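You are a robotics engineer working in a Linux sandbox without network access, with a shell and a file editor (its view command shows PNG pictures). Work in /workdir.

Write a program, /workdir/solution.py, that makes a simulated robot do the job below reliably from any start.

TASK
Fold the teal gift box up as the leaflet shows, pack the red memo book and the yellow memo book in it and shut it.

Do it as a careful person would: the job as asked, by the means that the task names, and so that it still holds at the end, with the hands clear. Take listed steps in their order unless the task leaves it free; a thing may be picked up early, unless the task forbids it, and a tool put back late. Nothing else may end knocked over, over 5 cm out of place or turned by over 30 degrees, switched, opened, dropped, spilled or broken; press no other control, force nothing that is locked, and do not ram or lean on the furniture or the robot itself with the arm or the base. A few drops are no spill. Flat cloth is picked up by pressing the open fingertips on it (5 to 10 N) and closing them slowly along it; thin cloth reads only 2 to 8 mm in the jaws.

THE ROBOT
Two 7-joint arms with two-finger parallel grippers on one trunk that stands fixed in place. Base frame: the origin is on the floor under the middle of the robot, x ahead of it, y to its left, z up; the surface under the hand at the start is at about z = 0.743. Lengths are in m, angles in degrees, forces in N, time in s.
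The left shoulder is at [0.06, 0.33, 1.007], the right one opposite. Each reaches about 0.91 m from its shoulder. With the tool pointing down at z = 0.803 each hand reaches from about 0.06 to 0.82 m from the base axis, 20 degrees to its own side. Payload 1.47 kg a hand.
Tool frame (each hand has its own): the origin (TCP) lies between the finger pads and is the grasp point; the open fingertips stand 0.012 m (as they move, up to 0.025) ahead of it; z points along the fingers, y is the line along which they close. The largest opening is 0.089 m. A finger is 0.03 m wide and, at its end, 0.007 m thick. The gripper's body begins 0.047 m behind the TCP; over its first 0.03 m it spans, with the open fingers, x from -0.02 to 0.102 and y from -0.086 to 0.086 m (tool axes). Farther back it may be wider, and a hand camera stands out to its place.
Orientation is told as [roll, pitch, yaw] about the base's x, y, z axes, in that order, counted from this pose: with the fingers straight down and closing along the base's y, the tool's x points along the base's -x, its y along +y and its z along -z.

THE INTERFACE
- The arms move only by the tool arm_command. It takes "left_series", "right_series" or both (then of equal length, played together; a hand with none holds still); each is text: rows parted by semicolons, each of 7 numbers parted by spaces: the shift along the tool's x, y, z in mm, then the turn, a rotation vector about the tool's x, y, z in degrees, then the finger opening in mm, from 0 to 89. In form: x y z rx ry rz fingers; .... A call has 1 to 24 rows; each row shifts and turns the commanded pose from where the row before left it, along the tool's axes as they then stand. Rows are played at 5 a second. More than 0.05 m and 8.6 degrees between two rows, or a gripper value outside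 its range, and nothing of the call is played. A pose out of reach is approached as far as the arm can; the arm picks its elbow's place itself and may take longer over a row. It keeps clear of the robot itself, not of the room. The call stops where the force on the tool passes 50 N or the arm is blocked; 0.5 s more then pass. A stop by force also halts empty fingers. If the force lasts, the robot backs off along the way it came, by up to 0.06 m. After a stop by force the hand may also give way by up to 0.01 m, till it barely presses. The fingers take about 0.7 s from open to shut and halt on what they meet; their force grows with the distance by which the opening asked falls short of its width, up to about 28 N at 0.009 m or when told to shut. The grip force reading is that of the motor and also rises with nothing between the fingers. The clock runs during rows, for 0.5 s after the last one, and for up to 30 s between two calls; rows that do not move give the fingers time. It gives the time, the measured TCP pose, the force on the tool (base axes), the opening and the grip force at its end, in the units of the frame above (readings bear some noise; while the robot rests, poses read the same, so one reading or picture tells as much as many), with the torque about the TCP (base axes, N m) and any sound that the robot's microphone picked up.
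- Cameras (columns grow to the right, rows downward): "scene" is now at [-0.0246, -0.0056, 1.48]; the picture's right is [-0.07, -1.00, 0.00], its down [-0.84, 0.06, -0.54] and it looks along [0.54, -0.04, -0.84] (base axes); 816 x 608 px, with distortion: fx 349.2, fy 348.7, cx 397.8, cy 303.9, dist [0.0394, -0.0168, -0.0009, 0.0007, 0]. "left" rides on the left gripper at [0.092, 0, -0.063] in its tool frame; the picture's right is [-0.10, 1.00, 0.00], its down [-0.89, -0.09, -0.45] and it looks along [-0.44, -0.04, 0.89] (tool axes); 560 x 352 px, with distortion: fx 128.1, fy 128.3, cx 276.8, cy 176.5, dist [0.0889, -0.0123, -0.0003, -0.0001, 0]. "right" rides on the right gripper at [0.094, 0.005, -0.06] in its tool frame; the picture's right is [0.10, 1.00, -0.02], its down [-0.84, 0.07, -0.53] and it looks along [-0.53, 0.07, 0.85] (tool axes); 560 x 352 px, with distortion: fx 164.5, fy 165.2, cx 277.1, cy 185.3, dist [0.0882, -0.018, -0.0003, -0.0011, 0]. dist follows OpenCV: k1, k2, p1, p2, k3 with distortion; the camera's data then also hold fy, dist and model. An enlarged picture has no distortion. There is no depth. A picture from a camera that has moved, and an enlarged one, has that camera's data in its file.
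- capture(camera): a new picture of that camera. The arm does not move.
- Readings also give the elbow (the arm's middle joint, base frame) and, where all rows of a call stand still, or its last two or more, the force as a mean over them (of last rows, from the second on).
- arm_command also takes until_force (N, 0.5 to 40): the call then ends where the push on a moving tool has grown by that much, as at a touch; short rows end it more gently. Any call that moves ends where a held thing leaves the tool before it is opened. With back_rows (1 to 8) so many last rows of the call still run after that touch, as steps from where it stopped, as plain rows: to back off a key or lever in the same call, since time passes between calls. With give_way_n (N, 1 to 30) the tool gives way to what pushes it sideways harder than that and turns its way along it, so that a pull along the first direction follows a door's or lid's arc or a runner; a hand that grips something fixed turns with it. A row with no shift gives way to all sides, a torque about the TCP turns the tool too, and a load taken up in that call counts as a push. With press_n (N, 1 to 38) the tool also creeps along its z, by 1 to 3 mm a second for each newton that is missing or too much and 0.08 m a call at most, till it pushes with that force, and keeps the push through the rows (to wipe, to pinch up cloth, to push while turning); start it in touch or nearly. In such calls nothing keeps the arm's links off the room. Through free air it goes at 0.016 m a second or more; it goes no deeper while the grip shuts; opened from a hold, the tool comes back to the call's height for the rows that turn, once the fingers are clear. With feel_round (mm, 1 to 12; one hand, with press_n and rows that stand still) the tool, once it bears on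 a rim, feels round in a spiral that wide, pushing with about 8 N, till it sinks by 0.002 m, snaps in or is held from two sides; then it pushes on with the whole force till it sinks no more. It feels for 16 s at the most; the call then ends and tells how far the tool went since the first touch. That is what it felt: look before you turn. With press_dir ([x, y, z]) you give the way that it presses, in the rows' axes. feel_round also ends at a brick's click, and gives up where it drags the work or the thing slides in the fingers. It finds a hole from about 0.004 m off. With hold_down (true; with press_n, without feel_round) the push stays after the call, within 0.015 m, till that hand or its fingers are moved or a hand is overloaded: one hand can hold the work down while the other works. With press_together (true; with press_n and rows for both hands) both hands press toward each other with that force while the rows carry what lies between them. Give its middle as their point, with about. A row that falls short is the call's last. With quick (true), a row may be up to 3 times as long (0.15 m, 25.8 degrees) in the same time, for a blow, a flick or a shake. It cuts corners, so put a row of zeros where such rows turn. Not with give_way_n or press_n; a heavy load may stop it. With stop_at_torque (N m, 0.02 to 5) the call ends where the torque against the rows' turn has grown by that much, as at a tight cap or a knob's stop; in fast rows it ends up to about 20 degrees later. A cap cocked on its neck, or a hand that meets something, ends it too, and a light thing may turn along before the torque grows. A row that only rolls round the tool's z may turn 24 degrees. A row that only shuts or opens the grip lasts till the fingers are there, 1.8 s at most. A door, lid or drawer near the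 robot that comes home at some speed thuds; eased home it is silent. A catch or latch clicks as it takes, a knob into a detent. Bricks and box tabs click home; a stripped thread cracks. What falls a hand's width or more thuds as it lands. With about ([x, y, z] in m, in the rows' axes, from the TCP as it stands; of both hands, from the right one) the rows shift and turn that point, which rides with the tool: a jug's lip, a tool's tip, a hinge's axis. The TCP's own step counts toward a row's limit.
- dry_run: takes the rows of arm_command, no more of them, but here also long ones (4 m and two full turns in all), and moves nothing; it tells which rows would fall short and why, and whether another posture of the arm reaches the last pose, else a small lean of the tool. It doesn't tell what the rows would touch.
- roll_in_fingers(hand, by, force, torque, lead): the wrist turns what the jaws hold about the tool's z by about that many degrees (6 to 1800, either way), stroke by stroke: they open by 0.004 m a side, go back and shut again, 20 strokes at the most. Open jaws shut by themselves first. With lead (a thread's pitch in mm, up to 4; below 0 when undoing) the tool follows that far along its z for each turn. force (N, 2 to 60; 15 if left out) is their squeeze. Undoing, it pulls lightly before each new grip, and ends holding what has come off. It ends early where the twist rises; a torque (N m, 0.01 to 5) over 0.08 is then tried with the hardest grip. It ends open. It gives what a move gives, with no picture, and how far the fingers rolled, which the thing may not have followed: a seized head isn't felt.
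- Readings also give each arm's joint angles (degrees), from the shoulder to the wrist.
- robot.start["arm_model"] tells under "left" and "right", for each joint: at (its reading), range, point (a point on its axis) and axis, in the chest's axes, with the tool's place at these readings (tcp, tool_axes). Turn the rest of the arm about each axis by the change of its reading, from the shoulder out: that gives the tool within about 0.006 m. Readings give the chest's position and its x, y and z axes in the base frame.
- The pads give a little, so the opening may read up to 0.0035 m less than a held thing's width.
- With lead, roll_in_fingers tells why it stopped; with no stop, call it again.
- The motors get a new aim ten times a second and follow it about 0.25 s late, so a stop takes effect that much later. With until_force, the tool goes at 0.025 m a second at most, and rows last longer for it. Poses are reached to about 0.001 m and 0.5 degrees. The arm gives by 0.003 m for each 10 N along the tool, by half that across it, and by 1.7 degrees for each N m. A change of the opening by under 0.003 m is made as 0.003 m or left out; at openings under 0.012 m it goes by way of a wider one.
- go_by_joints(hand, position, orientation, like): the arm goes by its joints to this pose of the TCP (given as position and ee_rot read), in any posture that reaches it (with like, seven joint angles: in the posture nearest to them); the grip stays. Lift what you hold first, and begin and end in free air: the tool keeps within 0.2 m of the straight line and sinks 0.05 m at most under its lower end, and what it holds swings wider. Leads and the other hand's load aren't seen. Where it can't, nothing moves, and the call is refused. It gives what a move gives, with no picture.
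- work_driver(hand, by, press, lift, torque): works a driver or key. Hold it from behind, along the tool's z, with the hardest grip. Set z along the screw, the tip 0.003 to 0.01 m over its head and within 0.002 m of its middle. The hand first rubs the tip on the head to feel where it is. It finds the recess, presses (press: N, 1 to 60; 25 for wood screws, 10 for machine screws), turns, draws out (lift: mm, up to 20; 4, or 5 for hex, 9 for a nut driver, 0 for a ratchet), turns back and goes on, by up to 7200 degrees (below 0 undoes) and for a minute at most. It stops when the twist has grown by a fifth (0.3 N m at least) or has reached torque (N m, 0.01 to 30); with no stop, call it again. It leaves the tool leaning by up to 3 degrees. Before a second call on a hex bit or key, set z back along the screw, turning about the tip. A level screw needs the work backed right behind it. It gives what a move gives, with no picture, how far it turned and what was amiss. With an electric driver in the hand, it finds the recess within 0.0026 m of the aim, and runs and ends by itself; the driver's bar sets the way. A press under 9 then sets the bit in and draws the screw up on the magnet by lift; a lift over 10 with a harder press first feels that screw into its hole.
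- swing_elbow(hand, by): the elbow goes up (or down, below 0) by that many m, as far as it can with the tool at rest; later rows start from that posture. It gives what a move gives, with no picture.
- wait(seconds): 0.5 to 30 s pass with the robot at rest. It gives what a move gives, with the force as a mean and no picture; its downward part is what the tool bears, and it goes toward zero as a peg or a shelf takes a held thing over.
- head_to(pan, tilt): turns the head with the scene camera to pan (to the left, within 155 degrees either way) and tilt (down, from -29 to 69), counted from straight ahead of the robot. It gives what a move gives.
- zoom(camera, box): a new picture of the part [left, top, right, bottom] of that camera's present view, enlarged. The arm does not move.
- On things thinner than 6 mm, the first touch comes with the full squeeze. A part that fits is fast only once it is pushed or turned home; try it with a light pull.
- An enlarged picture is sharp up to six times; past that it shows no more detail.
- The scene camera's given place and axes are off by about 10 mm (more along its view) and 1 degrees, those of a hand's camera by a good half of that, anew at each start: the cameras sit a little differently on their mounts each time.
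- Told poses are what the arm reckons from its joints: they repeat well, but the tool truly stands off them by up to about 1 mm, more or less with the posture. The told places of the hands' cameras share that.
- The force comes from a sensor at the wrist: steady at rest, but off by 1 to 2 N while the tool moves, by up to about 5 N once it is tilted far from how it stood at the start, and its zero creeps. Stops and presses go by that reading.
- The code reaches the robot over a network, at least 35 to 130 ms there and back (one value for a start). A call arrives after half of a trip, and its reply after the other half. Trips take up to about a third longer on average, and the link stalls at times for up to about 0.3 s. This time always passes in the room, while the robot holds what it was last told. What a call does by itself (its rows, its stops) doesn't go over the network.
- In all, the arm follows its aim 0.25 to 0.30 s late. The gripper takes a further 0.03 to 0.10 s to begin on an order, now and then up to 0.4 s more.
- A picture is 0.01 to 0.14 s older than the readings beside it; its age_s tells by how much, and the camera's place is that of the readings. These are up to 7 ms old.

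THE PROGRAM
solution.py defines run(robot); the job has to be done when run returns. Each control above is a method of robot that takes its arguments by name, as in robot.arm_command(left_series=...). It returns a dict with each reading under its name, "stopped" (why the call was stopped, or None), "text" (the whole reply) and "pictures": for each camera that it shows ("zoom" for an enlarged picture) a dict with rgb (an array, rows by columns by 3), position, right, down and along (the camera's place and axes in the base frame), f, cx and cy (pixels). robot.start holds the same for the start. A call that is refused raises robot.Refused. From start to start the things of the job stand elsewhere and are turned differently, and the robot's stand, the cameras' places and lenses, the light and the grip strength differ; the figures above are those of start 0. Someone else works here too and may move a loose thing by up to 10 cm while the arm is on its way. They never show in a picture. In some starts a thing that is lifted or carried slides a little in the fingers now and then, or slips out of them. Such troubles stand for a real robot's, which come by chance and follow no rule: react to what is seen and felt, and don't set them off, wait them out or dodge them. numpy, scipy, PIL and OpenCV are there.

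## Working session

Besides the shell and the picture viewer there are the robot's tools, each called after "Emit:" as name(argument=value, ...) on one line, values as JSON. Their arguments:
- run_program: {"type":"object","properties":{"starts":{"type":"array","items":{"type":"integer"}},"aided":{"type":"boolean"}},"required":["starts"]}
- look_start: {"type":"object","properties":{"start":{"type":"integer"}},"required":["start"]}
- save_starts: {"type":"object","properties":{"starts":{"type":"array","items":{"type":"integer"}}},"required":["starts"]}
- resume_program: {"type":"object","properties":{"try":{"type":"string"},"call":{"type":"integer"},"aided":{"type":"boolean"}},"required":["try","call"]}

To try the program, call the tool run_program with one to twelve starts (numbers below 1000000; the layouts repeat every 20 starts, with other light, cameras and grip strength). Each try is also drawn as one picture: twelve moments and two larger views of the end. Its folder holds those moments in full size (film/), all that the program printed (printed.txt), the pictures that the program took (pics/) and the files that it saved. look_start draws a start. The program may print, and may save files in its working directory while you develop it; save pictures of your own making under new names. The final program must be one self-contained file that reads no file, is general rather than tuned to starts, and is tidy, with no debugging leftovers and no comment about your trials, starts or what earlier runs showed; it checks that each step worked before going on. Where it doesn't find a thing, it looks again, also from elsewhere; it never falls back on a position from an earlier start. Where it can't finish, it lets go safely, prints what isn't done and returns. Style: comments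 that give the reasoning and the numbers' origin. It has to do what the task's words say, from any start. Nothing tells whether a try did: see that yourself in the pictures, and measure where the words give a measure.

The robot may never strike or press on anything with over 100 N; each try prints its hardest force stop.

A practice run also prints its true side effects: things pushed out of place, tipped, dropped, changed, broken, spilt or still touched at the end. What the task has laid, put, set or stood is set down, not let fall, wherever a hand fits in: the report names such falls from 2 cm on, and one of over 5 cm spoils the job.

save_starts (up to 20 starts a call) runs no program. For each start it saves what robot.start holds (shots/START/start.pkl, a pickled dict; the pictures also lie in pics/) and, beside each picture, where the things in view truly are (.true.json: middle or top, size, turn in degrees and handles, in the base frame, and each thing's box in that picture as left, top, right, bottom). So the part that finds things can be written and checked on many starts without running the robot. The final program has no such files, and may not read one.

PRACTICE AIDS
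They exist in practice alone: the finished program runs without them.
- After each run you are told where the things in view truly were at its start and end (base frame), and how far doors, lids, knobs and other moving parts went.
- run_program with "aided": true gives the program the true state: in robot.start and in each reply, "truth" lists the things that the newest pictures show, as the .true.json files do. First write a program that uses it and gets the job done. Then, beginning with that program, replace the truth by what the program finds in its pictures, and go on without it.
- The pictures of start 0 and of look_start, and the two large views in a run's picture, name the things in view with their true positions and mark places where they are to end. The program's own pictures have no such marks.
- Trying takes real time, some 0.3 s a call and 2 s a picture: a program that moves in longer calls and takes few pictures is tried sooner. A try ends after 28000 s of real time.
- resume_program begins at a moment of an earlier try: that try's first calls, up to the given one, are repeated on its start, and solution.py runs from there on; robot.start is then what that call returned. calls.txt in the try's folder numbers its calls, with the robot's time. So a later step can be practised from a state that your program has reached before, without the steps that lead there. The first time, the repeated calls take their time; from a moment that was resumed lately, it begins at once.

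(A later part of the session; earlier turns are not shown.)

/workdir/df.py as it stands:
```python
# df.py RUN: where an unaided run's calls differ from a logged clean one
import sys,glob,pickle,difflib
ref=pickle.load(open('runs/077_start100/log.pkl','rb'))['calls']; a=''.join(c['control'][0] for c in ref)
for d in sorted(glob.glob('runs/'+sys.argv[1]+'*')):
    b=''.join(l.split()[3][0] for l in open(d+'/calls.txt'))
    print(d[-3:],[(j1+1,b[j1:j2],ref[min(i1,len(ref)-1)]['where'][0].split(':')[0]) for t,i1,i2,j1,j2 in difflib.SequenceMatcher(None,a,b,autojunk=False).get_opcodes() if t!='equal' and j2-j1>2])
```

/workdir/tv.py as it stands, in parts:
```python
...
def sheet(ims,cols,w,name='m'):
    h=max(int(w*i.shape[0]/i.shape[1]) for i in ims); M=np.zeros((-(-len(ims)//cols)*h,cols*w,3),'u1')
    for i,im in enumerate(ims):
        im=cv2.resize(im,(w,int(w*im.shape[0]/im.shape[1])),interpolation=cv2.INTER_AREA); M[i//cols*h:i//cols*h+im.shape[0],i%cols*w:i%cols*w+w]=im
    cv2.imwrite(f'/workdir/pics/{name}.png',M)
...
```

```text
truly, parts that move: teal gift box right inner wall turns from 90 (shut) to 0 (open) degrees: 0 at the start, -1.2 to 97.6 on the way, 88.9 at the end; teal gift box front wall turns from 90 (shut) to 0 (open) degrees: 0 at the start, -58.1 to 145.8 on the way, 89.4 at the end; teal gift box right wall top turns from 90 (shut) to 0 (open) degrees: 0 at the start, -1.1 to 103.5 on the way, 91.1 at the end; teal gift box right front ear turns from 90 (shut) to 0 (open) degrees: -0 at the start, -9.9 to 144.4 on the way, 89.5 at the end; teal gift box right outer wall turns from 90 (shut) to 0 (open) degrees: -0 at the start, -2.3 to 90.6 on the way, 89.6 at the end; teal gift box left front ear turns from 90 (shut) to 0 (open) degrees: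 -0 at the start, -9.9 to 143.3 on the way, 89.5 at the end; teal gift box left outer wall turns from 90 (shut) to 0 (open) degrees: -0 at the start, -1.8 to 93.5 on the way, 89.5 at the end; teal gift box back wall turns from 90 (shut) to 0 (open) degrees: -0 at the start, -0 to 142.1 on the way, 89.5 at the end

start 733128: the program ran to its end; ended at 769 s after 286 calls; force stops 0; side effects: none; picture: runs/087_start733128/film.png
truly, at the start (base frame, m): teal gift box middle [0.42, 0.203, 0.742], turned -117.0 degrees; red memo book middle [0.334, -0.197, 0.758], turned 14.0 degrees; teal gift box inside top [0.424, 0.201, 0.743], turned -117.0 degrees; yellow memo book middle [0.404, -0.099, 0.758], turned -30.0 degrees; teal gift box left outer wall middle [0.469, 0.301, 0.742], turned to -0.0 degrees (shut 90.0, open 0.0); teal gift box left wall top middle [0.483, 0.328, 0.742], turned to 0.0 degrees (shut 90.0, open 0.0); teal gift box left front ear middle [0.394, 0.33, 0.742], turned to -0.0 degrees (shut 90.0, open 0.0); teal gift box left inner wall middle [0.496, 0.356, 0.742], turned to 0.0 degrees (shut 90.0, open 0.0); teal gift box left back ear middle [0.537, 0.258, 0.742], turned to 0.0 degrees (shut 90.0, open 0.0); teal gift box front wall middle [0.347, 0.24, 0.742], turned to 0.0 degrees (shut 90.0, open 0.0); teal gift box back wall middle [0.493, 0.166, 0.742], turned to -0.0 degrees (shut 90.0, open 0.0); stock board middle [0.383, -0.157, 0.746], turned 138.0 degrees; teal gift box left lid wing middle [0.609, 0.213, 0.742], turned to 0.0 degrees (shut 90.0, open 0.0); teal gift box right front ear middle [0.303, 0.148, 0.742], turned to -0.0 degrees (shut 90.0, open 0.0); teal gift box right outer wall middle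 [0.371, 0.105, 0.742], turned to -0.0 degrees (shut 90.0, open 0.0); teal gift box lid middle [0.566, 0.13, 0.742], turned to -0.0 degrees (shut 90.0, open 0.0)
truly, at the end (base frame, m): teal gift box middle [0.425, 0.16, 0.742], turned -97.0 degrees; red memo book middle [0.427, 0.16, 0.752], turned 83.0 degrees; teal gift box inside top [0.429, 0.159, 0.743], turned -97.0 degrees; yellow memo book middle [0.427, 0.161, 0.768], turned 83.0 degrees; stock board middle [0.382, -0.157, 0.746], turned 139.0 degrees; teal gift box right wall top middle [0.416, 0.081, 0.799], turned to 92.2 degrees (shut 90.0, open 0.0); teal gift box right outer wall middle [0.416, 0.079, 0.771], turned to 89.6 degrees (shut 90.0, open 0.0); teal gift box right front ear middle [0.386, 0.085, 0.77], turned to 89.5 degrees (shut 90.0, open 0.0); teal gift box right inner wall middle [0.416, 0.084, 0.771], turned to 87.7 degrees (shut 90.0, open 0.0); teal gift box right back ear middle [0.446, 0.078, 0.769], turned to 89.5 degrees (shut 90.0, open 0.0); teal gift box right lid wing middle [0.417, 0.092, 0.777], turned to 102.5 degrees (shut 90.0, open 0.0); teal gift box left wall top middle [0.435, 0.238, 0.799], turned to 93.2 degrees (shut 90.0, open 0.0); teal gift box left outer wall middle [0.435, 0.24, 0.771], turned to 89.6 degrees (shut 90.0, open 0.0); teal gift box left front ear middle [0.405, 0.241, 0.77], turned to 89.5 degrees (shut 90.0, open 0.0); teal gift box left inner wall middle [0.434, 0.235, 0.771], turned to 86.6 degrees (shut 90.0, open 0.0); teal gift box left back ear middle [0.464, 0.234, 0.769], turned to 89.5 degrees (shut 90.0, open 0.0)
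truly, parts that move: teal gift box left outer wall turns from 90 (shut) to 0 (open) degrees: -0 at the start, -2 to 94.5 on the way, 89.6 at the end; teal gift box left wall top turns from 90 (shut) to 0 (open) degrees: 0 at the start, -0.4 to 98.5 on the way, 93.2 at the end; teal gift box left front ear turns from 90 (shut) to 0 (open) degrees: -0 at the start, -11.3 to 144.4 on the way, 89.5 at the end; teal gift box left inner wall turns from 90 (shut) to 0 (open) degrees: 0 at the start, 0 to 98.5 on the way, 86.6 at the end; teal gift box left back ear turns from 90 (shut) to 0 (open) degrees: 0 at the start, 0 to 139.1 on the way, 89.5 at the end; teal gift box front wall turns from 90 (shut) to 0 (open) degrees: 0 at the start, -57.9 to 146.5 on the way, 89.4 at the end; teal gift box back wall turns from 90 (shut) to 0 (open) degrees: -0 at the start, -0 to 142.4 on the way, 90.6 at the end; teal gift box left lid wing turns from 90 (shut) to 0 (open) degrees: 0 at the start, -2.1 to 169 on the way, 100.3 at the end

start 15590: the program ran to its end; ended at 716 s after 265 calls; force stops 0; side effects: none; picture: runs/087_start15590/film.png
truly, at the start (base frame, m): teal gift box middle [0.41, 0.11, 0.734], turned -95.0 degrees; red memo book middle [0.699, -0.128, 0.75], turned 18.0 degrees; teal gift box inside top [0.414, 0.11, 0.735], turned -95.0 degrees; yellow memo book middle [0.571, -0.152, 0.75], turned 130.0 degrees; teal gift box left back ear middle [0.499, 0.204, 0.734], turned to 0.0 degrees (shut 90.0, open 0.0); teal gift box left outer wall middle [0.42, 0.219, 0.734], turned to -0.0 degrees (shut 90.0, open 0.0); teal gift box left wall top middle [0.423, 0.25, 0.734], turned to 0.0 degrees (shut 90.0, open 0.0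); teal gift box left inner wall middle [0.425, 0.28, 0.734], turned to 0.0 degrees (shut 90.0, open 0.0); teal gift box left lid wing middle [0.582, 0.189, 0.734], turned to 0.0 degrees (shut 90.0, open 0.0); teal gift box back wall middle [0.492, 0.103, 0.734], turned to -0.0 degrees (shut 90.0, open 0.0); teal gift box left front ear middle [0.339, 0.219, 0.734], turned to -0.0 degrees (shut 90.0, open 0.0); teal gift box lid middle [0.572, 0.095, 0.734], turned to -0.0 degrees (shut 90.0, open 0.0); stock board middle [0.639, -0.144, 0.737], turned 97.0 degrees; teal gift box front wall middle [0.329, 0.118, 0.734], turned to 0.0 degrees (shut 90.0, open 0.0); teal gift box tuck flap middle [0.65, 0.088, 0.734], turned to -0.0 degrees (shut 90.0, open 0.0); teal gift box right back ear middle [0.481, 0.001, 0.734], turned to 0.0 degrees (shut 90.0, open 0.0)
truly, at the end (base frame, m): teal gift box middle [0.426, 0.108, 0.734], turned -91.0 degrees; red memo book middle [0.427, 0.109, 0.743], turned 89.0 degrees; teal gift box inside top [0.43, 0.108, 0.735], turned -91.0 degrees; yellow memo book middle [0.429, 0.108, 0.758], turned -91.0 degrees; teal gift box right wall top middle [0.425, 0.029, 0.791], turned to 91.6 degrees (shut 90.0, open 0.0); teal gift box right outer wall middle [0.425, 0.027, 0.762], turned to 89.6 degrees (shut 90.0, open 0.0); teal gift box right inner wall middle [0.425, 0.032, 0.762], turned to 88.3 degrees (shut 90.0, open 0.0); teal gift box right front ear middle [0.395, 0.03, 0.761], turned to 89.5 degrees (shut 90.0, open 0.0); teal gift box right back ear middle [0.455, 0.029, 0.76], turned to 89.5 degrees (shut 90.0, open 0.0); teal gift box right lid wing middle [0.425, 0.04, 0.768], turned to 102.5 degrees (shut 90.0,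 open 0.0); teal gift box left wall top middle [0.427, 0.187, 0.791], turned to 89.8 degrees (shut 90.0, open 0.0); teal gift box left outer wall middle [0.427, 0.189, 0.762], turned to 89.5 degrees (shut 90.0, open 0.0); teal gift box left front ear middle [0.397, 0.187, 0.761], turned to 89.5 degrees (shut 90.0, open 0.0); teal gift box left inner wall middle [0.427, 0.184, 0.763], turned to 89.5 degrees (shut 90.0, open 0.0); teal gift box left back ear middle [0.457, 0.186, 0.76], turned to 89.5 degrees (shut 90.0, open 0.0); teal gift box left lid wing middle [0.427, 0.176, 0.768], turned to 100.6 degrees (shut 90.0, open 0.0)
truly, parts that move: teal gift box left back ear turns from 90 (shut) to 0 (open) degrees: 0 at the start, 0 to 137.2 on the way, 89.5 at the end; teal gift box left outer wall turns from 90 (shut) to 0 (open) degrees: -0 at the start, -1.8 to 93.6 on the way, 89.5 at the end; teal gift box left wall top turns from 90 (shut) to 0 (open) degrees: 0 at the start, -0.5 to 90 on the way, 89.8 at the end; teal gift box left inner wall turns from 90 (shut) to 0 (open) degrees: 0 at the start, 0 to 102.6 on the way, 89.5 at the end; teal gift box left lid wing turns from 90 (shut) to 0 (open) degrees: 0 at the start, -1.8 to 169.1 on the way, 100.6 at the end; teal gift box back wall turns from 90 (shut) to 0 (open) degrees: -0 at the start, -0 to 142.2 on the way, 90.2 at the end; teal gift box left front ear turns from 90 (shut) to 0 (open) degrees: -0 at the start, -11 to 143.7 on the way, 89.5 at the end; teal gift box lid turns from 90 (shut) to 0 (open) degrees: -0 at the start, -8.4 to 91.5 on the way, 91.5 at the end

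start 622472: the program ran to its end; ended at 693 s after 264 calls; force stops 0; side effects: none; picture: runs/087_start622472/film.png
truly, at the start (base frame, m): teal gift box middle [0.437, 0.099, 0.736], turned -86.0 degrees; red memo book middle [0.435, -0.299, 0.753], turned -137.0 degrees; teal gift box inside top [0.441, 0.099, 0.737], turned -86.0 degrees; yellow memo book middle [0.467, -0.211, 0.753], turned -166.0 degrees; stock board middle [0.452, -0.254, 0.74], turned -19.0 degrees; teal gift box left outer wall middle [0.428, 0.208, 0.736], turned to -0.0 degrees (shut 90.0, open 0.0); teal gift box left wall top middle [0.426, 0.239, 0.736], turned to 0.0 degrees (shut 90.0, open 0.0); teal gift box left back ear middle [0.509, 0.206, 0.736], turned to 0.0 degrees (shut 90.0, open 0.0); teal gift box back wall middle [0.518, 0.105, 0.736], turned to -0.0 degrees (shut 90.0, open 0.0); teal gift box left front ear middle [0.349, 0.194, 0.736], turned to -0.0 degrees (shut 90.0, open 0.0); teal gift box front wall middle [0.355, 0.093, 0.736], turned to 0.0 degrees (shut 90.0, open 0.0); teal gift box left inner wall middle [0.424, 0.269, 0.736], turned to 0.0 degrees (shut 90.0, open 0.0); teal gift box right outer wall middle [0.445, -0.01, 0.736], turned to -0.0 degrees (shut 90.0, open 0.0); teal gift box left lid wing middle [0.594, 0.204, 0.736], turned to 0.0 degrees (shut 90.0, open 0.0); teal gift box lid middle [0.599, 0.111, 0.736], turned to -0.0 degrees (shut 90.0, open 0.0); teal gift box right back ear middle [0.524, 0.003, 0.736], turned to 0.0 degrees (shut 90.0, open 0.0)
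truly, at the end (base frame, m): teal gift box middle [0.427, 0.109, 0.736], turned -95.0 degrees; red memo book middle [0.431, 0.109, 0.761], turned -95.0 degrees; teal gift box inside top [0.431, 0.109, 0.737], turned -95.0 degrees; yellow memo book middle [0.429, 0.11, 0.745], turned -95.0 degrees; stock board middle [0.452, -0.254, 0.74], turned -19.0 degrees; teal gift box right wall top middle [0.42, 0.031, 0.793], turned to 91.5 degrees (shut 90.0, open 0.0); teal gift box right outer wall middle [0.42, 0.028, 0.765], turned to 89.6 degrees (shut 90.0, open 0.0); teal gift box right inner wall middle [0.42, 0.033, 0.765], turned to 88.5 degrees (shut 90.0, open 0.0); teal gift box right front ear middle [0.39, 0.034, 0.763], turned to 89.5 degrees (shut 90.0, open 0.0); teal gift box right back ear middle [0.449, 0.028, 0.763], turned to 89.5 degrees (shut 90.0, open 0.0); teal gift box left wall top middle [0.434, 0.188, 0.793], turned to 93.4 degrees (shut 90.0, open 0.0); teal gift box right lid wing middle [0.42, 0.042, 0.77], turned to 102.4 degrees (shut 90.0, open 0.0); teal gift box left outer wall middle [0.434, 0.19, 0.765], turned to 89.5 degrees (shut 90.0, open 0.0); teal gift box left front ear middle [0.403, 0.19, 0.763], turned to 89.5 degrees (shut 90.0, open 0.0); teal gift box left inner wall middle [0.433, 0.185, 0.765], turned to 85.9 degrees (shut 90.0, open 0.0); teal gift box left back ear middle [0.463, 0.185, 0.763], turned to 89.5 degrees (shut 90.0, open 0.0)
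truly, parts that move: teal gift box left outer wall turns from 90 (shut) to 0 (open) degrees: -0 at the start, -2.1 to 93.8 on the way, 89.5 at the end; teal gift box left wall top turns from 90 (shut) to 0 (open) degrees: 0 at the start, -0.4 to 94.6 on the way, 93.4 at the end; teal gift box left back ear turns from 90 (shut) to 0 (open) degrees: 0 at the start, 0 to 137.8 on the way, 89.5 at the end; teal gift box back wall turns from 90 (shut) to 0 (open) degrees: -0 at the start, -0 to 142.4 on the way, 91.1 at the end; teal gift box left front ear turns from 90 (shut) to 0 (open) degrees: -0 at the start, -11.7 to 144.8 on the way, 89.5 at the end; teal gift box front wall turns from 90 (shut) to 0 (open) degrees: 0 at the start, -58.3 to 146.7 on the way, 89.4 at the end; teal gift box left inner wall turns from 90 (shut) to 0 (open) degrees: 0 at the start, 0 to 101.1 on the way, 85.9 at the end; teal gift box right outer wall turns from 90 (shut) to 0 (open) degrees: -0 at the start, -2.2 to 90.6 on the way, 89.6 at the end

start 877013: the program ran to its end; ended at 722 s after 270 calls; force stops 0; side effects: none; picture: runs/087_start877013/film.png
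truly, at the start (base frame, m): teal gift box middle [0.393, 0.277, 0.735], turned -106.0 degrees; red memo book middle [0.566, -0.011, 0.752], turned 123.0 degrees; teal gift box inside top [0.397, 0.276, 0.736], turned -106.0 degrees; yellow memo book middle [0.582, -0.122, 0.752], turned -67.0 degrees; teal gift box front wall middle [0.315, 0.3, 0.735], turned to 0.0 degrees (shut 90.0, open 0.0); teal gift box back wall middle [0.472, 0.254, 0.735], turned to -0.0 degrees (shut 90.0, open 0.0); teal gift box right outer wall middle [0.363, 0.172, 0.735], turned to -0.0 degrees (shut 90.0, open 0.0); teal gift box right front ear middle [0.288, 0.202, 0.735], turned to -0.0 degrees (shut 90.0, open 0.0); teal gift box right inner wall middle [0.345, 0.113, 0.735], turned to 0.0 degrees (shut 90.0, open 0.0); teal gift box left outer wall middle [0.424, 0.382, 0.735], turned to -0.0 degrees (shut 90.0, open 0.0); teal gift box right back ear middle [0.442, 0.157, 0.735], turned to 0.0 degrees (shut 90.0, open 0.0); teal gift box right wall top middle [0.354, 0.142, 0.735], turned to 0.0 degrees (shut 90.0, open 0.0); teal gift box left front ear middle [0.345, 0.397, 0.735], turned to -0.0 degrees (shut 90.0, open 0.0); teal gift box left back ear middle [0.499, 0.352, 0.735], turned to 0.0 degrees (shut 90.0, open 0.0); teal gift box left wall top middle [0.433, 0.411, 0.735], turned to 0.0 degrees (shut 90.0, open 0.0); stock board middle [0.579, -0.045, 0.739], turned 8.0 degrees
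truly, at the end (base frame, m): teal gift box middle [0.409, 0.233, 0.735], turned -84.0 degrees; red memo book middle [0.412, 0.233, 0.744], turned -85.0 degrees; teal gift box inside top [0.413, 0.233, 0.736], turned -84.0 degrees; yellow memo book middle [0.411, 0.233, 0.761], turned 95.0 degrees; teal gift box right wall top middle [0.416, 0.155, 0.792], turned to 90.4 degrees (shut 90.0, open 0.0); stock board middle [0.579, -0.045, 0.739], turned 8.0 degrees; teal gift box right outer wall middle [0.417, 0.152, 0.764], turned to 89.6 degrees (shut 90.0, open 0.0); teal gift box right front ear middle [0.386, 0.152, 0.762], turned to 89.5 degrees (shut 90.0, open 0.0); teal gift box right inner wall middle [0.416, 0.157, 0.764], turned to 89.6 degrees (shut 90.0, open 0.0); teal gift box left wall top middle [0.401, 0.311, 0.792], turned to 92.7 degrees (shut 90.0, open 0.0); teal gift box right back ear middle [0.446, 0.158, 0.762], turned to 89.5 degrees (shut 90.0, open 0.0); teal gift box right lid wing middle [0.415, 0.165, 0.769], turned to 102.4 degrees (shut 90.0, open 0.0); teal gift box left outer wall middle [0.401, 0.314, 0.764], turned to 89.5 degrees (shut 90.0, open 0.0); teal gift box left front ear middle [0.371, 0.308, 0.762], turned to 89.5 degrees (shut 90.0, open 0.0); teal gift box left inner wall middle [0.401, 0.309, 0.764], turned to 86.9 degrees (shut 90.0, open 0.0); teal gift box left back ear middle [0.431, 0.314, 0.762], turned to 89.5 degrees (shut 90.0, open 0.0)
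truly, parts that move: teal gift box front wall turns from 90 (shut) to 0 (open) degrees: 0 at the start, -57.6 to 145.6 on the way, 89.4 at the end; teal gift box back wall turns from 90 (shut) to 0 (open) degrees: -0 at the start, -0 to 142.1 on the way, 90.2 at the end; teal gift box right outer wall turns from 90 (shut) to 0 (open) degrees: -0 at the start, -2.2 to 91.2 on the way, 89.6 at the end; teal gift box right front ear turns from 90 (shut) to 0 (open) degrees: -0 at the start, -14.6 to 142.8 on the way, 89.5 at the end; teal gift box right inner wall turns from 90 (shut) to 0 (open) degrees: 0 at the start, -1 to 96.9 on the way, 89.6 at the end; teal gift box left outer wall turns from 90 (shut) to 0 (open) degrees: -0 at the start, -2 to 94.6 on the way, 89.5 at the end; teal gift box right back ear turns from 90 (shut) to 0 (open) degrees: 0 at the start, -0.7 to 135.8 on the way, 89.5 at the end; teal gift box right wall top turns from 90 (shut) to 0 (open) degrees: 0 at the start, -1.2 to 103.7 on the way, 90.4 at the end

start 349236: the program ran to its end; ended at 698 s after 264 calls; force stops 0; side effects: none; picture: runs/087_start349236/film.png
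truly, at the start (base frame, m): teal gift box middle [0.362, 0.015, 0.744], turned -87.0 degrees; red memo book middle [0.327, -0.273, 0.761], turned 62.0 degrees; teal gift box inside top [0.366, 0.015, 0.745], turned -87.0 degrees; yellow memo book middle [0.445, -0.293, 0.761], turned 119.0 degrees; teal gift box lid middle [0.524, 0.023, 0.744], turned to -0.0 degrees (shut 90.0, open 0.0); teal gift box back wall middle [0.444, 0.019, 0.744], turned to -0.0 degrees (shut 90.0, open 0.0); teal gift box left lid wing middle [0.521, 0.117, 0.744], turned to 0.0 degrees (shut 90.0, open 0.0); teal gift box right lid wing middle [0.531, -0.07, 0.744], turned to 0.0 degrees (shut 90.0, open 0.0); teal gift box left back ear middle [0.437, 0.121, 0.744], turned to 0.0 degrees (shut 90.0, open 0.0); teal gift box tuck flap middle [0.602, 0.027, 0.744], turned to -0.0 degrees (shut 90.0, open 0.0); teal gift box right back ear middle [0.447, -0.082, 0.744], turned to 0.0 degrees (shut 90.0, open 0.0); teal gift box left outer wall middle [0.356, 0.124, 0.744], turned to -0.0 degrees (shut 90.0, open 0.0); stock board middle [0.385, -0.271, 0.748], turned -102.0 degrees; teal gift box right outer wall middle [0.367, -0.094, 0.744], turned to -0.0 degrees (shut 90.0, open 0.0); teal gift box left wall top middle [0.355, 0.155, 0.744], turned to 0.0 degrees (shut 90.0, open 0.0); teal gift box right wall top middle [0.369, -0.125, 0.744], turned to 0.0 degrees (shut 90.0, open 0.0)
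truly, at the end (base frame, m): teal gift box middle [0.419, 0.095, 0.744], turned -95.0 degrees; red memo book middle [0.421, 0.094, 0.753], turned 85.0 degrees; teal gift box inside top [0.423, 0.094, 0.745], turned -95.0 degrees; yellow memo book middle [0.423, 0.094, 0.769], turned -95.0 degrees; stock board middle [0.385, -0.271, 0.748], turned -102.0 degrees; teal gift box right wall top middle [0.413, 0.016, 0.801], turned to 92.7 degrees (shut 90.0, open 0.0); teal gift box right outer wall middle [0.412, 0.014, 0.773], turned to 89.6 degrees (shut 90.0, open 0.0); teal gift box left wall top middle [0.425, 0.173, 0.801], turned to 89.1 degrees (shut 90.0, open 0.0); teal gift box right inner wall middle [0.413, 0.019, 0.773], turned to 87.3 degrees (shut 90.0, open 0.0); teal gift box right front ear middle [0.382, 0.019, 0.771], turned to 89.5 degrees (shut 90.0, open 0.0); teal gift box right back ear middle [0.442, 0.014, 0.771], turned to 89.5 degrees (shut 90.0, open 0.0); teal gift box right lid wing middle [0.413, 0.027, 0.778], turned to 102.4 degrees (shut 90.0, open 0.0); teal gift box left outer wall middle [0.426, 0.175, 0.773], turned to 89.5 degrees (shut 90.0, open 0.0); teal gift box left front ear middle [0.395, 0.175, 0.771], turned to 89.5 degrees (shut 90.0, open 0.0); teal gift box left inner wall middle [0.425, 0.17, 0.773], turned to 90.2 degrees (shut 90.0, open 0.0); teal gift box left back ear middle [0.455, 0.17, 0.771], turned to 89.5 degrees (shut 90.0, open 0.0)
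truly, parts that move: teal gift box lid turns from 90 (shut) to 0 (open) degrees: -0 at the start, -8 to 91.5 on the way, 91.5 at the end; teal gift box back wall turns from 90 (shut) to 0 (open) degrees: -0 at the start, -0 to 142.1 on the way, 90.1 at the end; teal gift box left lid wing turns from 90 (shut) to 0 (open) degrees: 0 at the start, -2.1 to 171.8 on the way, 102.2 at the end; teal gift box right lid wing turns from 90 (shut) to 0 (open) degrees: 0 at the start, 0 to 172 on the way, 102.4 at the end; teal gift box left back ear turns from 90 (shut) to 0 (open) degrees: 0 at the start, -0.1 to 138.5 on the way, 89.5 at the end; teal gift box tuck flap turns from 90 (shut) to 0 (open) degrees: -0 at the start, -0 to 114.1 on the way, 88 at the end; teal gift box right back ear turns from 90 (shut) to 0 (open) degrees: 0 at the start, -0.8 to 135.8 on the way, 89.5 at the end; teal gift box left outer wall turns from 90 (shut) to 0 (open) degrees: -0 at the start, -1.8 to 94.2 on the way, 89.5 at the end

start 506797: the program ran to its end; ended at 725 s after 268 calls; force stops 0; side effects: none; picture: runs/087_start506797/film.png
truly, at the start (base frame, m): teal gift box middle [0.339, 0.141, 0.746], turned -95.0 degrees; red memo book middle [0.393, -0.153, 0.761], turned 126.0 degrees; teal gift box inside top [0.343, 0.14, 0.747], turned -95.0 degrees; yellow memo book middle [0.498, -0.172, 0.761], turned -24.0 degrees; stock board middle [0.452, -0.16, 0.749], turned 84.0 degrees; teal gift box right inner wall middle [0.324, -0.029, 0.746], turned to 0.0 degrees (shut 90.0, open 0.0); teal gift box right wall top middle [0.327, 0.001, 0.746], turned to 0.0 degrees (shut 90.0, open 0.0); teal gift box right back ear middle [0.41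, 0.032, 0.746], turned to 0.0 degrees (shut 90.0, open 0.0); teal gift box back wall middle [0.42, 0.134, 0.746], turned to -0.0 degrees (shut 90.0, open 0.0); teal gift box right lid wing middle [0.494, 0.033, 0.746], turned to 0.0 degrees (shut 90.0, open 0.0); teal gift box left outer wall middle [0.348, 0.25, 0.746], turned to -0.0 degrees (shut 90.0, open 0.0); teal gift box right outer wall middle [0.329, 0.031, 0.746], turned to -0.0 degrees (shut 90.0, open 0.0); teal gift box front wall middle [0.257, 0.147, 0.746], turned to 0.0 degrees (shut 90.0, open 0.0); teal gift box left back ear middle [0.427, 0.235, 0.746], turned to 0.0 degrees (shut 90.0, open 0.0); teal gift box left wall top middle [0.35, 0.28, 0.746], turned to 0.0 degrees (shut 90.0, open 0.0); teal gift box left front ear middle [0.267, 0.249, 0.746], turned to -0.0 degrees (shut 90.0, open 0.0)
truly, at the end (base frame, m): teal gift box middle [0.392, 0.119, 0.746], turned -93.0 degrees; red memo book middle [0.394, 0.119, 0.754], turned -93.0 degrees; teal gift box inside top [0.396, 0.119, 0.747], turned -93.0 degrees; yellow memo book middle [0.393, 0.12, 0.77], turned 87.0 degrees; stock board middle [0.452, -0.16, 0.749], turned 84.0 degrees; teal gift box right wall top middle [0.388, 0.041, 0.803], turned to 92.7 degrees (shut 90.0, open 0.0); teal gift box right outer wall middle [0.388, 0.038, 0.774], turned to 89.6 degrees (shut 90.0, open 0.0); teal gift box right inner wall middle [0.388, 0.043, 0.774], turned to 87.2 degrees (shut 90.0, open 0.0); teal gift box right front ear middle [0.358, 0.042, 0.773], turned to 89.5 degrees (shut 90.0, open 0.0); teal gift box right back ear middle [0.418, 0.039, 0.772], turned to 89.5 degrees (shut 90.0, open 0.0); teal gift box left wall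 top middle [0.396, 0.198, 0.803], turned to 92.2 degrees (shut 90.0, open 0.0); teal gift box right lid wing middle [0.389, 0.051, 0.78], turned to 102.5 degrees (shut 90.0, open 0.0); teal gift box left outer wall middle [0.396, 0.2, 0.774], turned to 89.5 degrees (shut 90.0, open 0.0); teal gift box left front ear middle [0.366, 0.199, 0.773], turned to 89.5 degrees (shut 90.0, open 0.0); teal gift box left inner wall middle [0.396, 0.195, 0.775], turned to 87.1 degrees (shut 90.0, open 0.0); teal gift box left back ear middle [0.426, 0.196, 0.772], turned to 89.5 degrees (shut 90.0, open 0.0)
truly, parts that move: teal gift box right inner wall turns from 90 (shut) to 0 (open) degrees: 0 at the start, -1.3 to 96.8 on the way, 87.2 at the end; teal gift box right wall top turns from 90 (shut) to 0 (open) degrees: 0 at the start, -1.2 to 103.9 on the way, 92.7 at the end; teal gift box right back ear turns from 90 (shut) to 0 (open) degrees: 0 at the start, -0.9 to 136.3 on the way, 89.5 at the end; teal gift box back wall turns from 90 (shut) to 0 (open) degrees: -0 at the start, -0 to 142.2 on the way, 91.1 at the end; teal gift box right lid wing turns from 90 (shut) to 0 (open) degrees: 0 at the start, 0 to 172 on the way, 102.5 at the end; teal gift box left outer wall turns from 90 (shut) to 0 (open) degrees: -0 at the start, -1.9 to 94.1 on the way, 89.5 at the end; teal gift box right outer wall turns from 90 (shut) to 0 (open) degrees: -0 at the start, -2.1 to 90.6 on the way, 89.6 at the end; teal gift box front wall turns from 90 (shut) to 0 (open) degrees: 0 at the start, -58.7 to 145.4 on the way, 89.5 at the end

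start 188354: the program ran to its end; ended at 693 s after 268 calls; force stops 0; side effects: none; picture: runs/087_start188354/film.png
truly, at the start (base frame, m): teal gift box middle [0.397, 0.162, 0.743], turned -97.0 degrees; red memo book middle [0.491, -0.125, 0.759], turned 149.0 degrees; teal gift box inside top [0.401, 0.162, 0.744], turned -97.0 degrees; yellow memo book middle [0.499, -0.229, 0.759], turned 31.0 degrees; stock board middle [0.499, -0.172, 0.747], turned -169.0 degrees; teal gift box left outer wall middle [0.41, 0.271, 0.743], turned to -0.0 degrees (shut 90.0, open 0.0); teal gift box left wall top middle [0.413, 0.301, 0.743], turned to 0.0 degrees (shut 90.0, open 0.0); teal gift box left back ear middle [0.488, 0.254, 0.743], turned to 0.0 degrees (shut 90.0, open 0.0); teal gift box left front ear middle [0.329, 0.273, 0.743], turned to -0.0 degrees (shut 90.0, open 0.0); teal gift box back wall middle [0.478, 0.152, 0.743], turned to -0.0 degrees (shut 90.0, open 0.0); teal gift box front wall middle [0.316, 0.172, 0.743], turned to 0.0 degrees (shut 90.0, open 0.0); teal gift box left inner wall middle [0.417, 0.331, 0.743], turned to 0.0 degrees (shut 90.0, open 0.0); teal gift box right inner wall middle [0.376, -0.007, 0.743], turned to 0.0 degrees (shut 90.0, open 0.0); teal gift box left lid wing middle [0.571, 0.236, 0.743], turned to 0.0 degrees (shut 90.0, open 0.0); teal gift box right outer wall middle [0.384, 0.053, 0.743], turned to -0.0 degrees (shut 90.0, open 0.0); teal gift box lid middle [0.558, 0.143, 0.743], turned to -0.0 degrees (shut 90.0, open 0.0)
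truly, at the end (base frame, m): teal gift box middle [0.401, 0.151, 0.743], turned -88.0 degrees; red memo book middle [0.404, 0.15, 0.752], turned -88.0 degrees; teal gift box inside top [0.405, 0.151, 0.744], turned -88.0 degrees; yellow memo book middle [0.404, 0.151, 0.767], turned 91.0 degrees; stock board middle [0.499, -0.172, 0.747], turned -169.0 degrees; teal gift box right wall top middle [0.403, 0.072, 0.8], turned to 91.9 degrees (shut 90.0, open 0.0); teal gift box right outer wall middle [0.403, 0.07, 0.772], turned to 89.6 degrees (shut 90.0, open 0.0); teal gift box left wall top middle [0.398, 0.23, 0.8], turned to 90.5 degrees (shut 90.0, open 0.0); teal gift box right front ear middle [0.373, 0.072, 0.77], turned to 89.5 degrees (shut 90.0, open 0.0); teal gift box right inner wall middle [0.403, 0.075, 0.772], turned to 88.1 degrees (shut 90.0, open 0.0); teal gift box right back ear middle [0.433, 0.074, 0.77], turned to 89.5 degrees (shut 90.0, open 0.0); teal gift box right lid wing middle [0.403, 0.083, 0.777], turned to 102.4 degrees (shut 90.0, open 0.0); teal gift box left outer wall middle [0.398, 0.232, 0.772], turned to 89.5 degrees (shut 90.0, open 0.0); teal gift box left front ear middle [0.368, 0.229, 0.77], turned to 89.5 degrees (shut 90.0, open 0.0); teal gift box left inner wall middle [0.398, 0.227, 0.772], turned to 88.7 degrees (shut 90.0, open 0.0); teal gift box left back ear middle [0.428, 0.231, 0.77], turned to 89.5 degrees (shut 90.0, open 0.0)
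truly, parts that move: teal gift box left outer wall turns from 90 (shut) to 0 (open) degrees: -0 at the start, -2.1 to 94.5 on the way, 89.5 at the end; teal gift box left wall top turns from 90 (shut) to 0 (open) degrees: 0 at the start, -0.5 to 91.3 on the way, 90.5 at the end; teal gift box left back ear turns from 90 (shut) to 0 (open) degrees: 0 at the start, 0 to 138.4 on the way, 89.5 at the end; teal gift box left front ear turns from 90 (shut) to 0 (open) degrees: -0 at the start, -9.3 to 146.2 on the way, 89.5 at the end; teal gift box back wall turns from 90 (shut) to 0 (open) degrees: -0 at the start, -0 to 142.4 on the way, 90.7 at the end; teal gift box front wall turns from 90 (shut) to 0 (open) degrees: 0 at the start, -58.2 to 145.5 on the way, 89.4 at the end; teal gift box left inner wall turns from 90 (shut) to 0 (open) degrees: 0 at the start, 0 to 102.7 on the way, 88.7 at the end; teal gift box right inner wall turns from 90 (shut) to 0 (open) degrees: 0 at the start, -1.4 to 95.8 on the way, 88.1 at the end

start 961049: the program ran to its end; ended at 736 s after 279 calls; force stops 0; side effects: none; picture: runs/087_start961049/film.png
truly, at the start (base frame, m): teal gift box middle [0.334, 0.043, 0.747], turned -64.0 degrees; red memo book middle [0.399, -0.222, 0.765], turned 66.0 degrees; teal gift box inside top [0.337, 0.045, 0.748], turned -64.0 degrees; yellow memo book middle [0.489, -0.316, 0.764], turned -19.0 degrees; stock board middle [0.429, -0.273, 0.752], turned -136.0 degrees; teal gift box back wall middle [0.407, 0.08, 0.747], turned to -0.1 degrees (shut 90.0, open 0.0); teal gift box lid middle [0.48, 0.115, 0.747], turned to 0.0 degrees (shut 90.0, open 0.0); teal gift box right lid wing middle [0.523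, 0.032, 0.747], turned to -0.0 degrees (shut 90.0, open 0.0); teal gift box right back ear middle [0.451, -0.013, 0.747], turned to -0.0 degrees (shut 90.0, open 0.0); teal gift box tuck flap middle [0.549, 0.149, 0.747], turned to 0.0 degrees (shut 90.0, open 0.0); teal gift box right outer wall middle [0.382, -0.055, 0.747], turned to 0.0 degrees (shut 90.0, open 0.0); teal gift box left lid wing middle [0.44, 0.2, 0.747], turned to 0.0 degrees (shut 90.0, open 0.0); teal gift box right wall top middle [0.396, -0.083, 0.747], turned to -0.0 degrees (shut 90.0, open 0.0); teal gift box left back ear middle [0.361, 0.17, 0.747], turned to -0.0 degrees (shut 90.0, open 0.0); teal gift box right inner wall middle [0.409, -0.11, 0.747], turned to -0.0 degrees (shut 90.0, open 0.0); teal gift box left outer wall middle [0.285, 0.142, 0.747], turned to -0.0 degrees (shut 90.0, open 0.0)
truly, at the end (base frame, m): teal gift box middle [0.395, 0.111, 0.747], turned -93.0 degrees; red memo book middle [0.397, 0.111, 0.756], turned 87.0 degrees; teal gift box inside top [0.399, 0.11, 0.748], turned -93.0 degrees; yellow memo book middle [0.395, 0.111, 0.771], turned 86.0 degrees; stock board middle [0.429, -0.273, 0.751], turned -136.0 degrees; teal gift box right wall top middle [0.391, 0.032, 0.804], turned to 89.8 degrees (shut 90.0, open 0.0); teal gift box right outer wall middle [0.391, 0.03, 0.776], turned to 89.6 degrees (shut 90.0, open 0.0); teal gift box right inner wall middle [0.391, 0.034, 0.776], turned to 90.2 degrees (shut 90.0, open 0.0); teal gift box right front ear middle [0.36, 0.034, 0.774], turned to 89.5 degrees (shut 90.0, open 0.0); teal gift box left wall top middle [0.399, 0.189, 0.804], turned to 95.0 degrees (shut 90.0, open 0.0); teal gift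 box right back ear middle [0.42, 0.031, 0.774], turned to 89.5 degrees (shut 90.0, open 0.0); teal gift box right lid wing middle [0.391, 0.043, 0.781], turned to 102.4 degrees (shut 90.0, open 0.0); teal gift box left outer wall middle [0.399, 0.192, 0.776], turned to 89.6 degrees (shut 90.0, open 0.0); teal gift box left front ear middle [0.369, 0.191, 0.774], turned to 89.5 degrees (shut 90.0, open 0.0); teal gift box left inner wall middle [0.399, 0.186, 0.776], turned to 84.3 degrees (shut 90.0, open 0.0); teal gift box left back ear middle [0.429, 0.188, 0.774], turned to 89.5 degrees (shut 90.0, open 0.0)
truly, parts that move: teal gift box back wall turns from 90 (shut) to 0 (open) degrees: -0.1 at the start, -0.1 to 142.4 on the way, 89.6 at the end; teal gift box lid turns from 90 (shut) to 0 (open) degrees: 0 at the start, -8 to 91.5 on the way, 91.5 at the end; teal gift box right lid wing turns from 90 (shut) to 0 (open) degrees: -0 at the start, -0 to 172 on the way, 102.4 at the end; teal gift box right back ear turns from 90 (shut) to 0 (open) degrees: -0 at the start, -0.8 to 136.8 on the way, 89.5 at the end; teal gift box tuck flap turns from 90 (shut) to 0 (open) degrees: 0 at the start, 0 to 114 on the way, 88.1 at the end; teal gift box right outer wall turns from 90 (shut) to 0 (open) degrees: 0 at the start, -2.2 to 90.5 on the way, 89.6 at the end; teal gift box left lid wing turns from 90 (shut) to 0 (open) degrees: 0 at the start, -1.6 to 172 on the way, 102.4 at the end; teal gift box right wall top turns from 90 (shut) to 0 (open) degrees: -0 at the start, -1.4 to 104 on the way, 89.8 at the end

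start 45671: the program ran to its end; ended at 756 s after 281 calls; force stops 0; side effects: none; picture: runs/087_start45671/film.png
truly, at the start (base frame, m): teal gift box middle [0.306, 0.186, 0.747], turned -120.0 degrees; red memo book middle [0.483, -0.111, 0.764], turned 125.0 degrees; teal gift box inside top [0.31, 0.184, 0.748], turned -120.0 degrees; yellow memo book middle [0.369, -0.1, 0.764], turned -43.0 degrees; bone folder middle [0.721, -0.239, 0.749], turned -27.0 degrees; teal gift box left back ear middle [0.426, 0.235, 0.747], turned to 0.0 degrees (shut 90.0, open 0.0); stock board middle [0.438, -0.111, 0.751], turned 86.0 degrees; teal gift box left outer wall middle [0.36, 0.282, 0.747], turned to -0.0 degrees (shut 90.0, open 0.0); teal gift box left wall top middle [0.375, 0.308, 0.747], turned to 0.0 degrees (shut 90.0, open 0.0); teal gift box back wall middle [0.377, 0.146, 0.747], turned to -0.0 degrees (shut 90.0, open 0.0); teal gift box left lid wing middle [0.495, 0.187, 0.747], turned to 0.0 degrees (shut 90.0, open 0.0); teal gift box left inner wall middle [0.39, 0.335, 0.747], turned to 0.0 degrees (shut 90.0, open 0.0); teal gift box lid middle [0.448, 0.106, 0.747], turned to -0.0 degrees (shut 90.0, open 0.0); teal gift box left front ear middle [0.286, 0.315, 0.747], turned to -0.0 degrees (shut 90.0, open 0.0); teal gift box front wall middle [0.235, 0.227, 0.747], turned to 0.0 degrees (shut 90.0, open 0.0); teal gift box right back ear middle [0.326, 0.058, 0.747], turned to 0.0 degrees (shut 90.0, open 0.0)
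truly, at the end (base frame, m): teal gift box middle [0.388, 0.163, 0.747], turned -89.0 degrees; red memo book middle [0.391, 0.164, 0.757], turned -89.0 degrees; teal gift box inside top [0.392, 0.163, 0.748], turned -89.0 degrees; yellow memo book middle [0.389, 0.163, 0.774], turned 91.0 degrees; stock board middle [0.438, -0.111, 0.751], turned 86.0 degrees; teal gift box right wall top middle [0.389, 0.084, 0.804], turned to 91.9 degrees (shut 90.0, open 0.0); teal gift box right outer wall middle [0.389, 0.082, 0.776], turned to 89.6 degrees (shut 90.0, open 0.0); teal gift box left wall top middle [0.387, 0.242, 0.804], turned to 93.8 degrees (shut 90.0, open 0.0); teal gift box right inner wall middle [0.389, 0.087, 0.776], turned to 88.1 degrees (shut 90.0, open 0.0); teal gift box right front ear middle [0.358, 0.084, 0.774], turned to 89.5 degrees (shut 90.0, open 0.0); teal gift box right back ear middle [0.418, 0.085, 0.774], turned to 89.5 degrees (shut 90.0, open 0.0); teal gift box right lid wing middle [0.388, 0.095, 0.781], turned to 102.5 degrees (shut 90.0, open 0.0); teal gift box left outer wall middle [0.387, 0.244, 0.776], turned to 89.5 degrees (shut 90.0, open 0.0); teal gift box left front ear middle [0.356, 0.241, 0.774], turned to 89.5 degrees (shut 90.0, open 0.0); teal gift box left inner wall middle [0.387, 0.239, 0.776], turned to 85.5 degrees (shut 90.0, open 0.0); teal gift box left back ear middle [0.416, 0.242, 0.774], turned to 89.5 degrees (shut 90.0, open 0.0)
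truly, parts that move: teal gift box left back ear turns from 90 (shut) to 0 (open) degrees: 0 at the start, -0.1 to 136 on the way, 89.5 at the end; teal gift box left outer wall turns from 90 (shut) to 0 (open) degrees: -0 at the start, -1.9 to 93.7 on the way, 89.5 at the end; teal gift box left wall top turns from 90 (shut) to 0 (open) degrees: 0 at the start, -0.5 to 94.8 on the way, 93.8 at the end; teal gift box back wall turns from 90 (shut) to 0 (open) degrees: -0 at the start, -0 to 142.1 on the way, 90.6 at the end; teal gift box left lid wing turns from 90 (shut) to 0 (open) degrees: 0 at the start, -2.7 to 168.8 on the way, 100.4 at the end; teal gift box left inner wall turns from 90 (shut) to 0 (open) degrees: 0 at the start, 0 to 101.2 on the way, 85.5 at the end; teal gift box lid turns from 90 (shut) to 0 (open) degrees: -0 at the start, -8.6 to 91.5 on the way, 91.5 at the end; teal gift box left front ear turns from 90 (shut) to 0 (open) degrees: -0 at the start, -9.4 to 144.5 on the way, 89.5 at the end
```

```bash
cd /workdir
cmp solution.py solution_087.py && cmp solution.py runs/087_start45671/solution.py && echo "same as tested"; cat runs/087*/printed.txt | wc -c; python3 df.py 087
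python3 -c "
from tv import *
ims=[]
for d in sorted(glob.glob('runs/087*')):
    fs=sorted(glob.glob(d+'/pics/*zoom.png'))
    for f in fs[-8],fs[-1]:
        im=cv2.resize(cv2.imread(f),(400,300)); cv2.putText(im,d[14:],(5,25),0,.9,(0,255,255),2); ims.append(im)
sheet(ims,6,260)
"
```

```text
same as tested
0
590 []
354 []
580 []
236 []
866 []
671 []
797 []
472 []
128 [(205, 'azazazaaaaaaaaaaz', 'pack')]
013 []
723 []
049 []
```

View /workdir/pics/m.png

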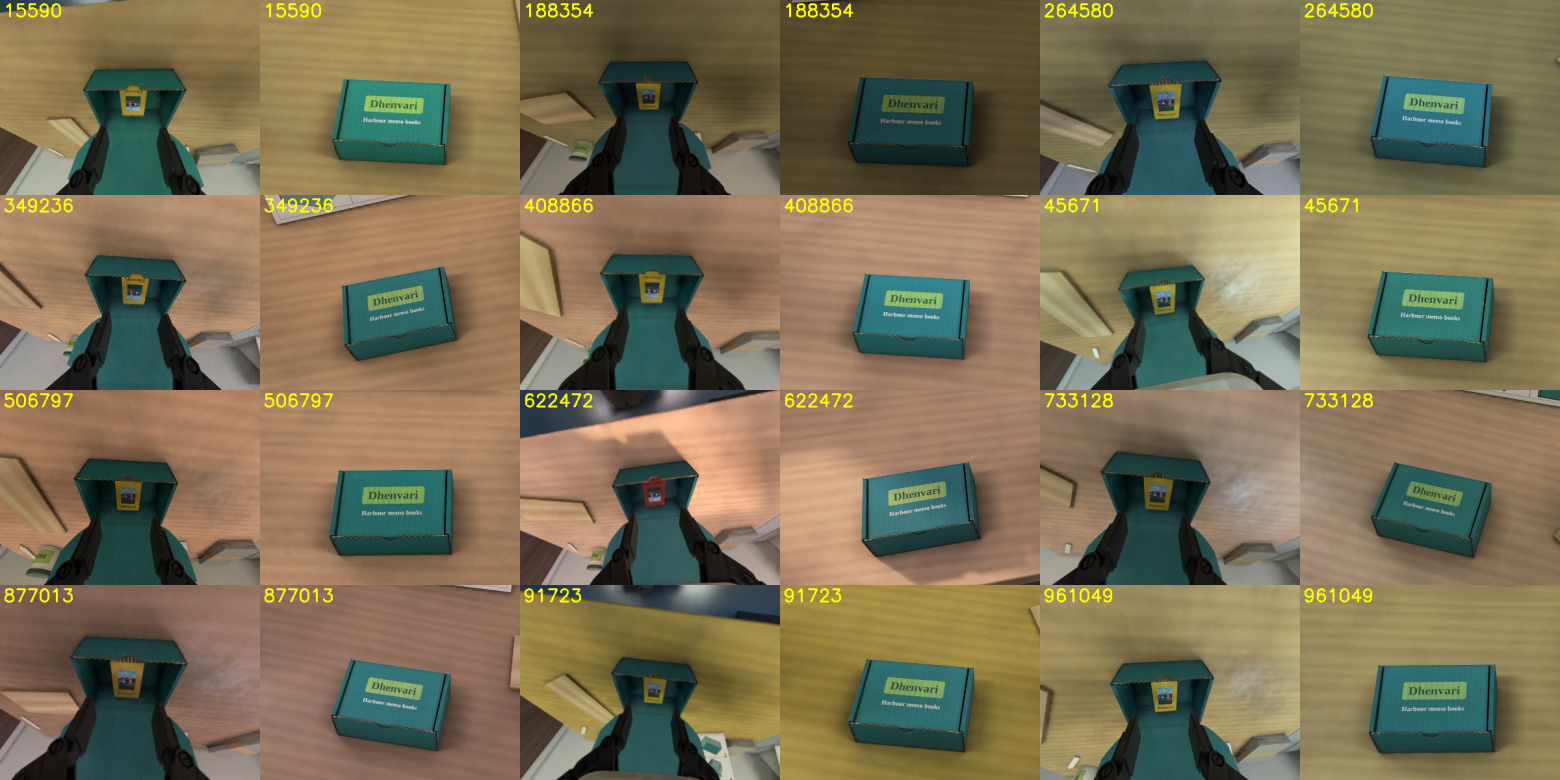

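```bash
cd /workdir && python3 -c "
from tv import *
fs=sorted(glob.glob('runs/087_start733128/pics/*zoom.png'))[-19:-7]
ims=[]
for f in fs:
    im=cv2.resize(cv2.imread(f),(400,270)); cv2.putText(im,f.split('/')[-1][:3],(5,25),0,.9,(0,255,255),2); ims.append(im)
sheet(ims,6,240)
"; sed -n '203,222p' runs/087_start733128/calls.txt | awk '{printf "%s:%s:%s ", $1, $2, substr($4,1,1)}'
```

```text
203:556.6:a 204:558.3:a 205:562.6:a 206:562.7:z 207:567.0:a 208:567.1:z 209:568.4:a 210:568.6:z 211:569.5:a 212:571.4:a 213:573.2:a 214:574.6:a 215:578.4:a 216:579.5:a 217:581.0:a 218:584.0:a 219:589.6:a 220:590.5:a 221:590.6:z 222:595.4:a 
```

View /workdir/pics/m.png

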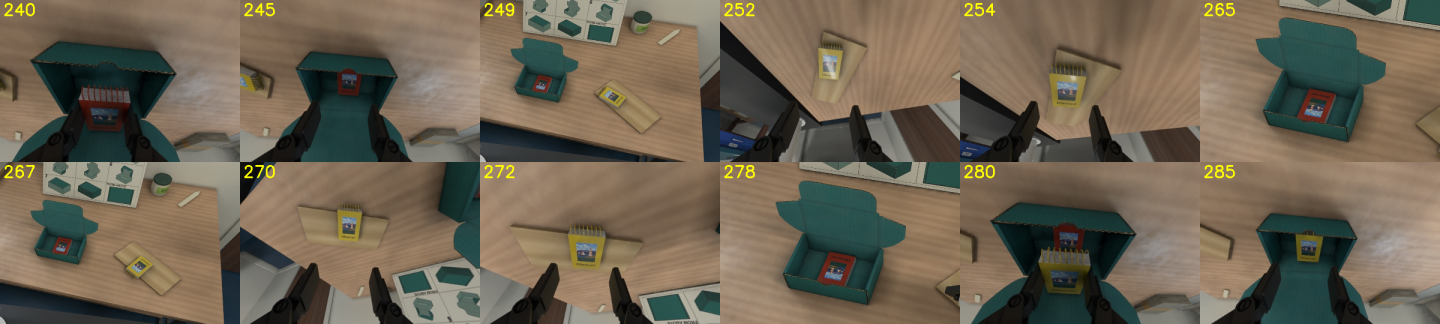

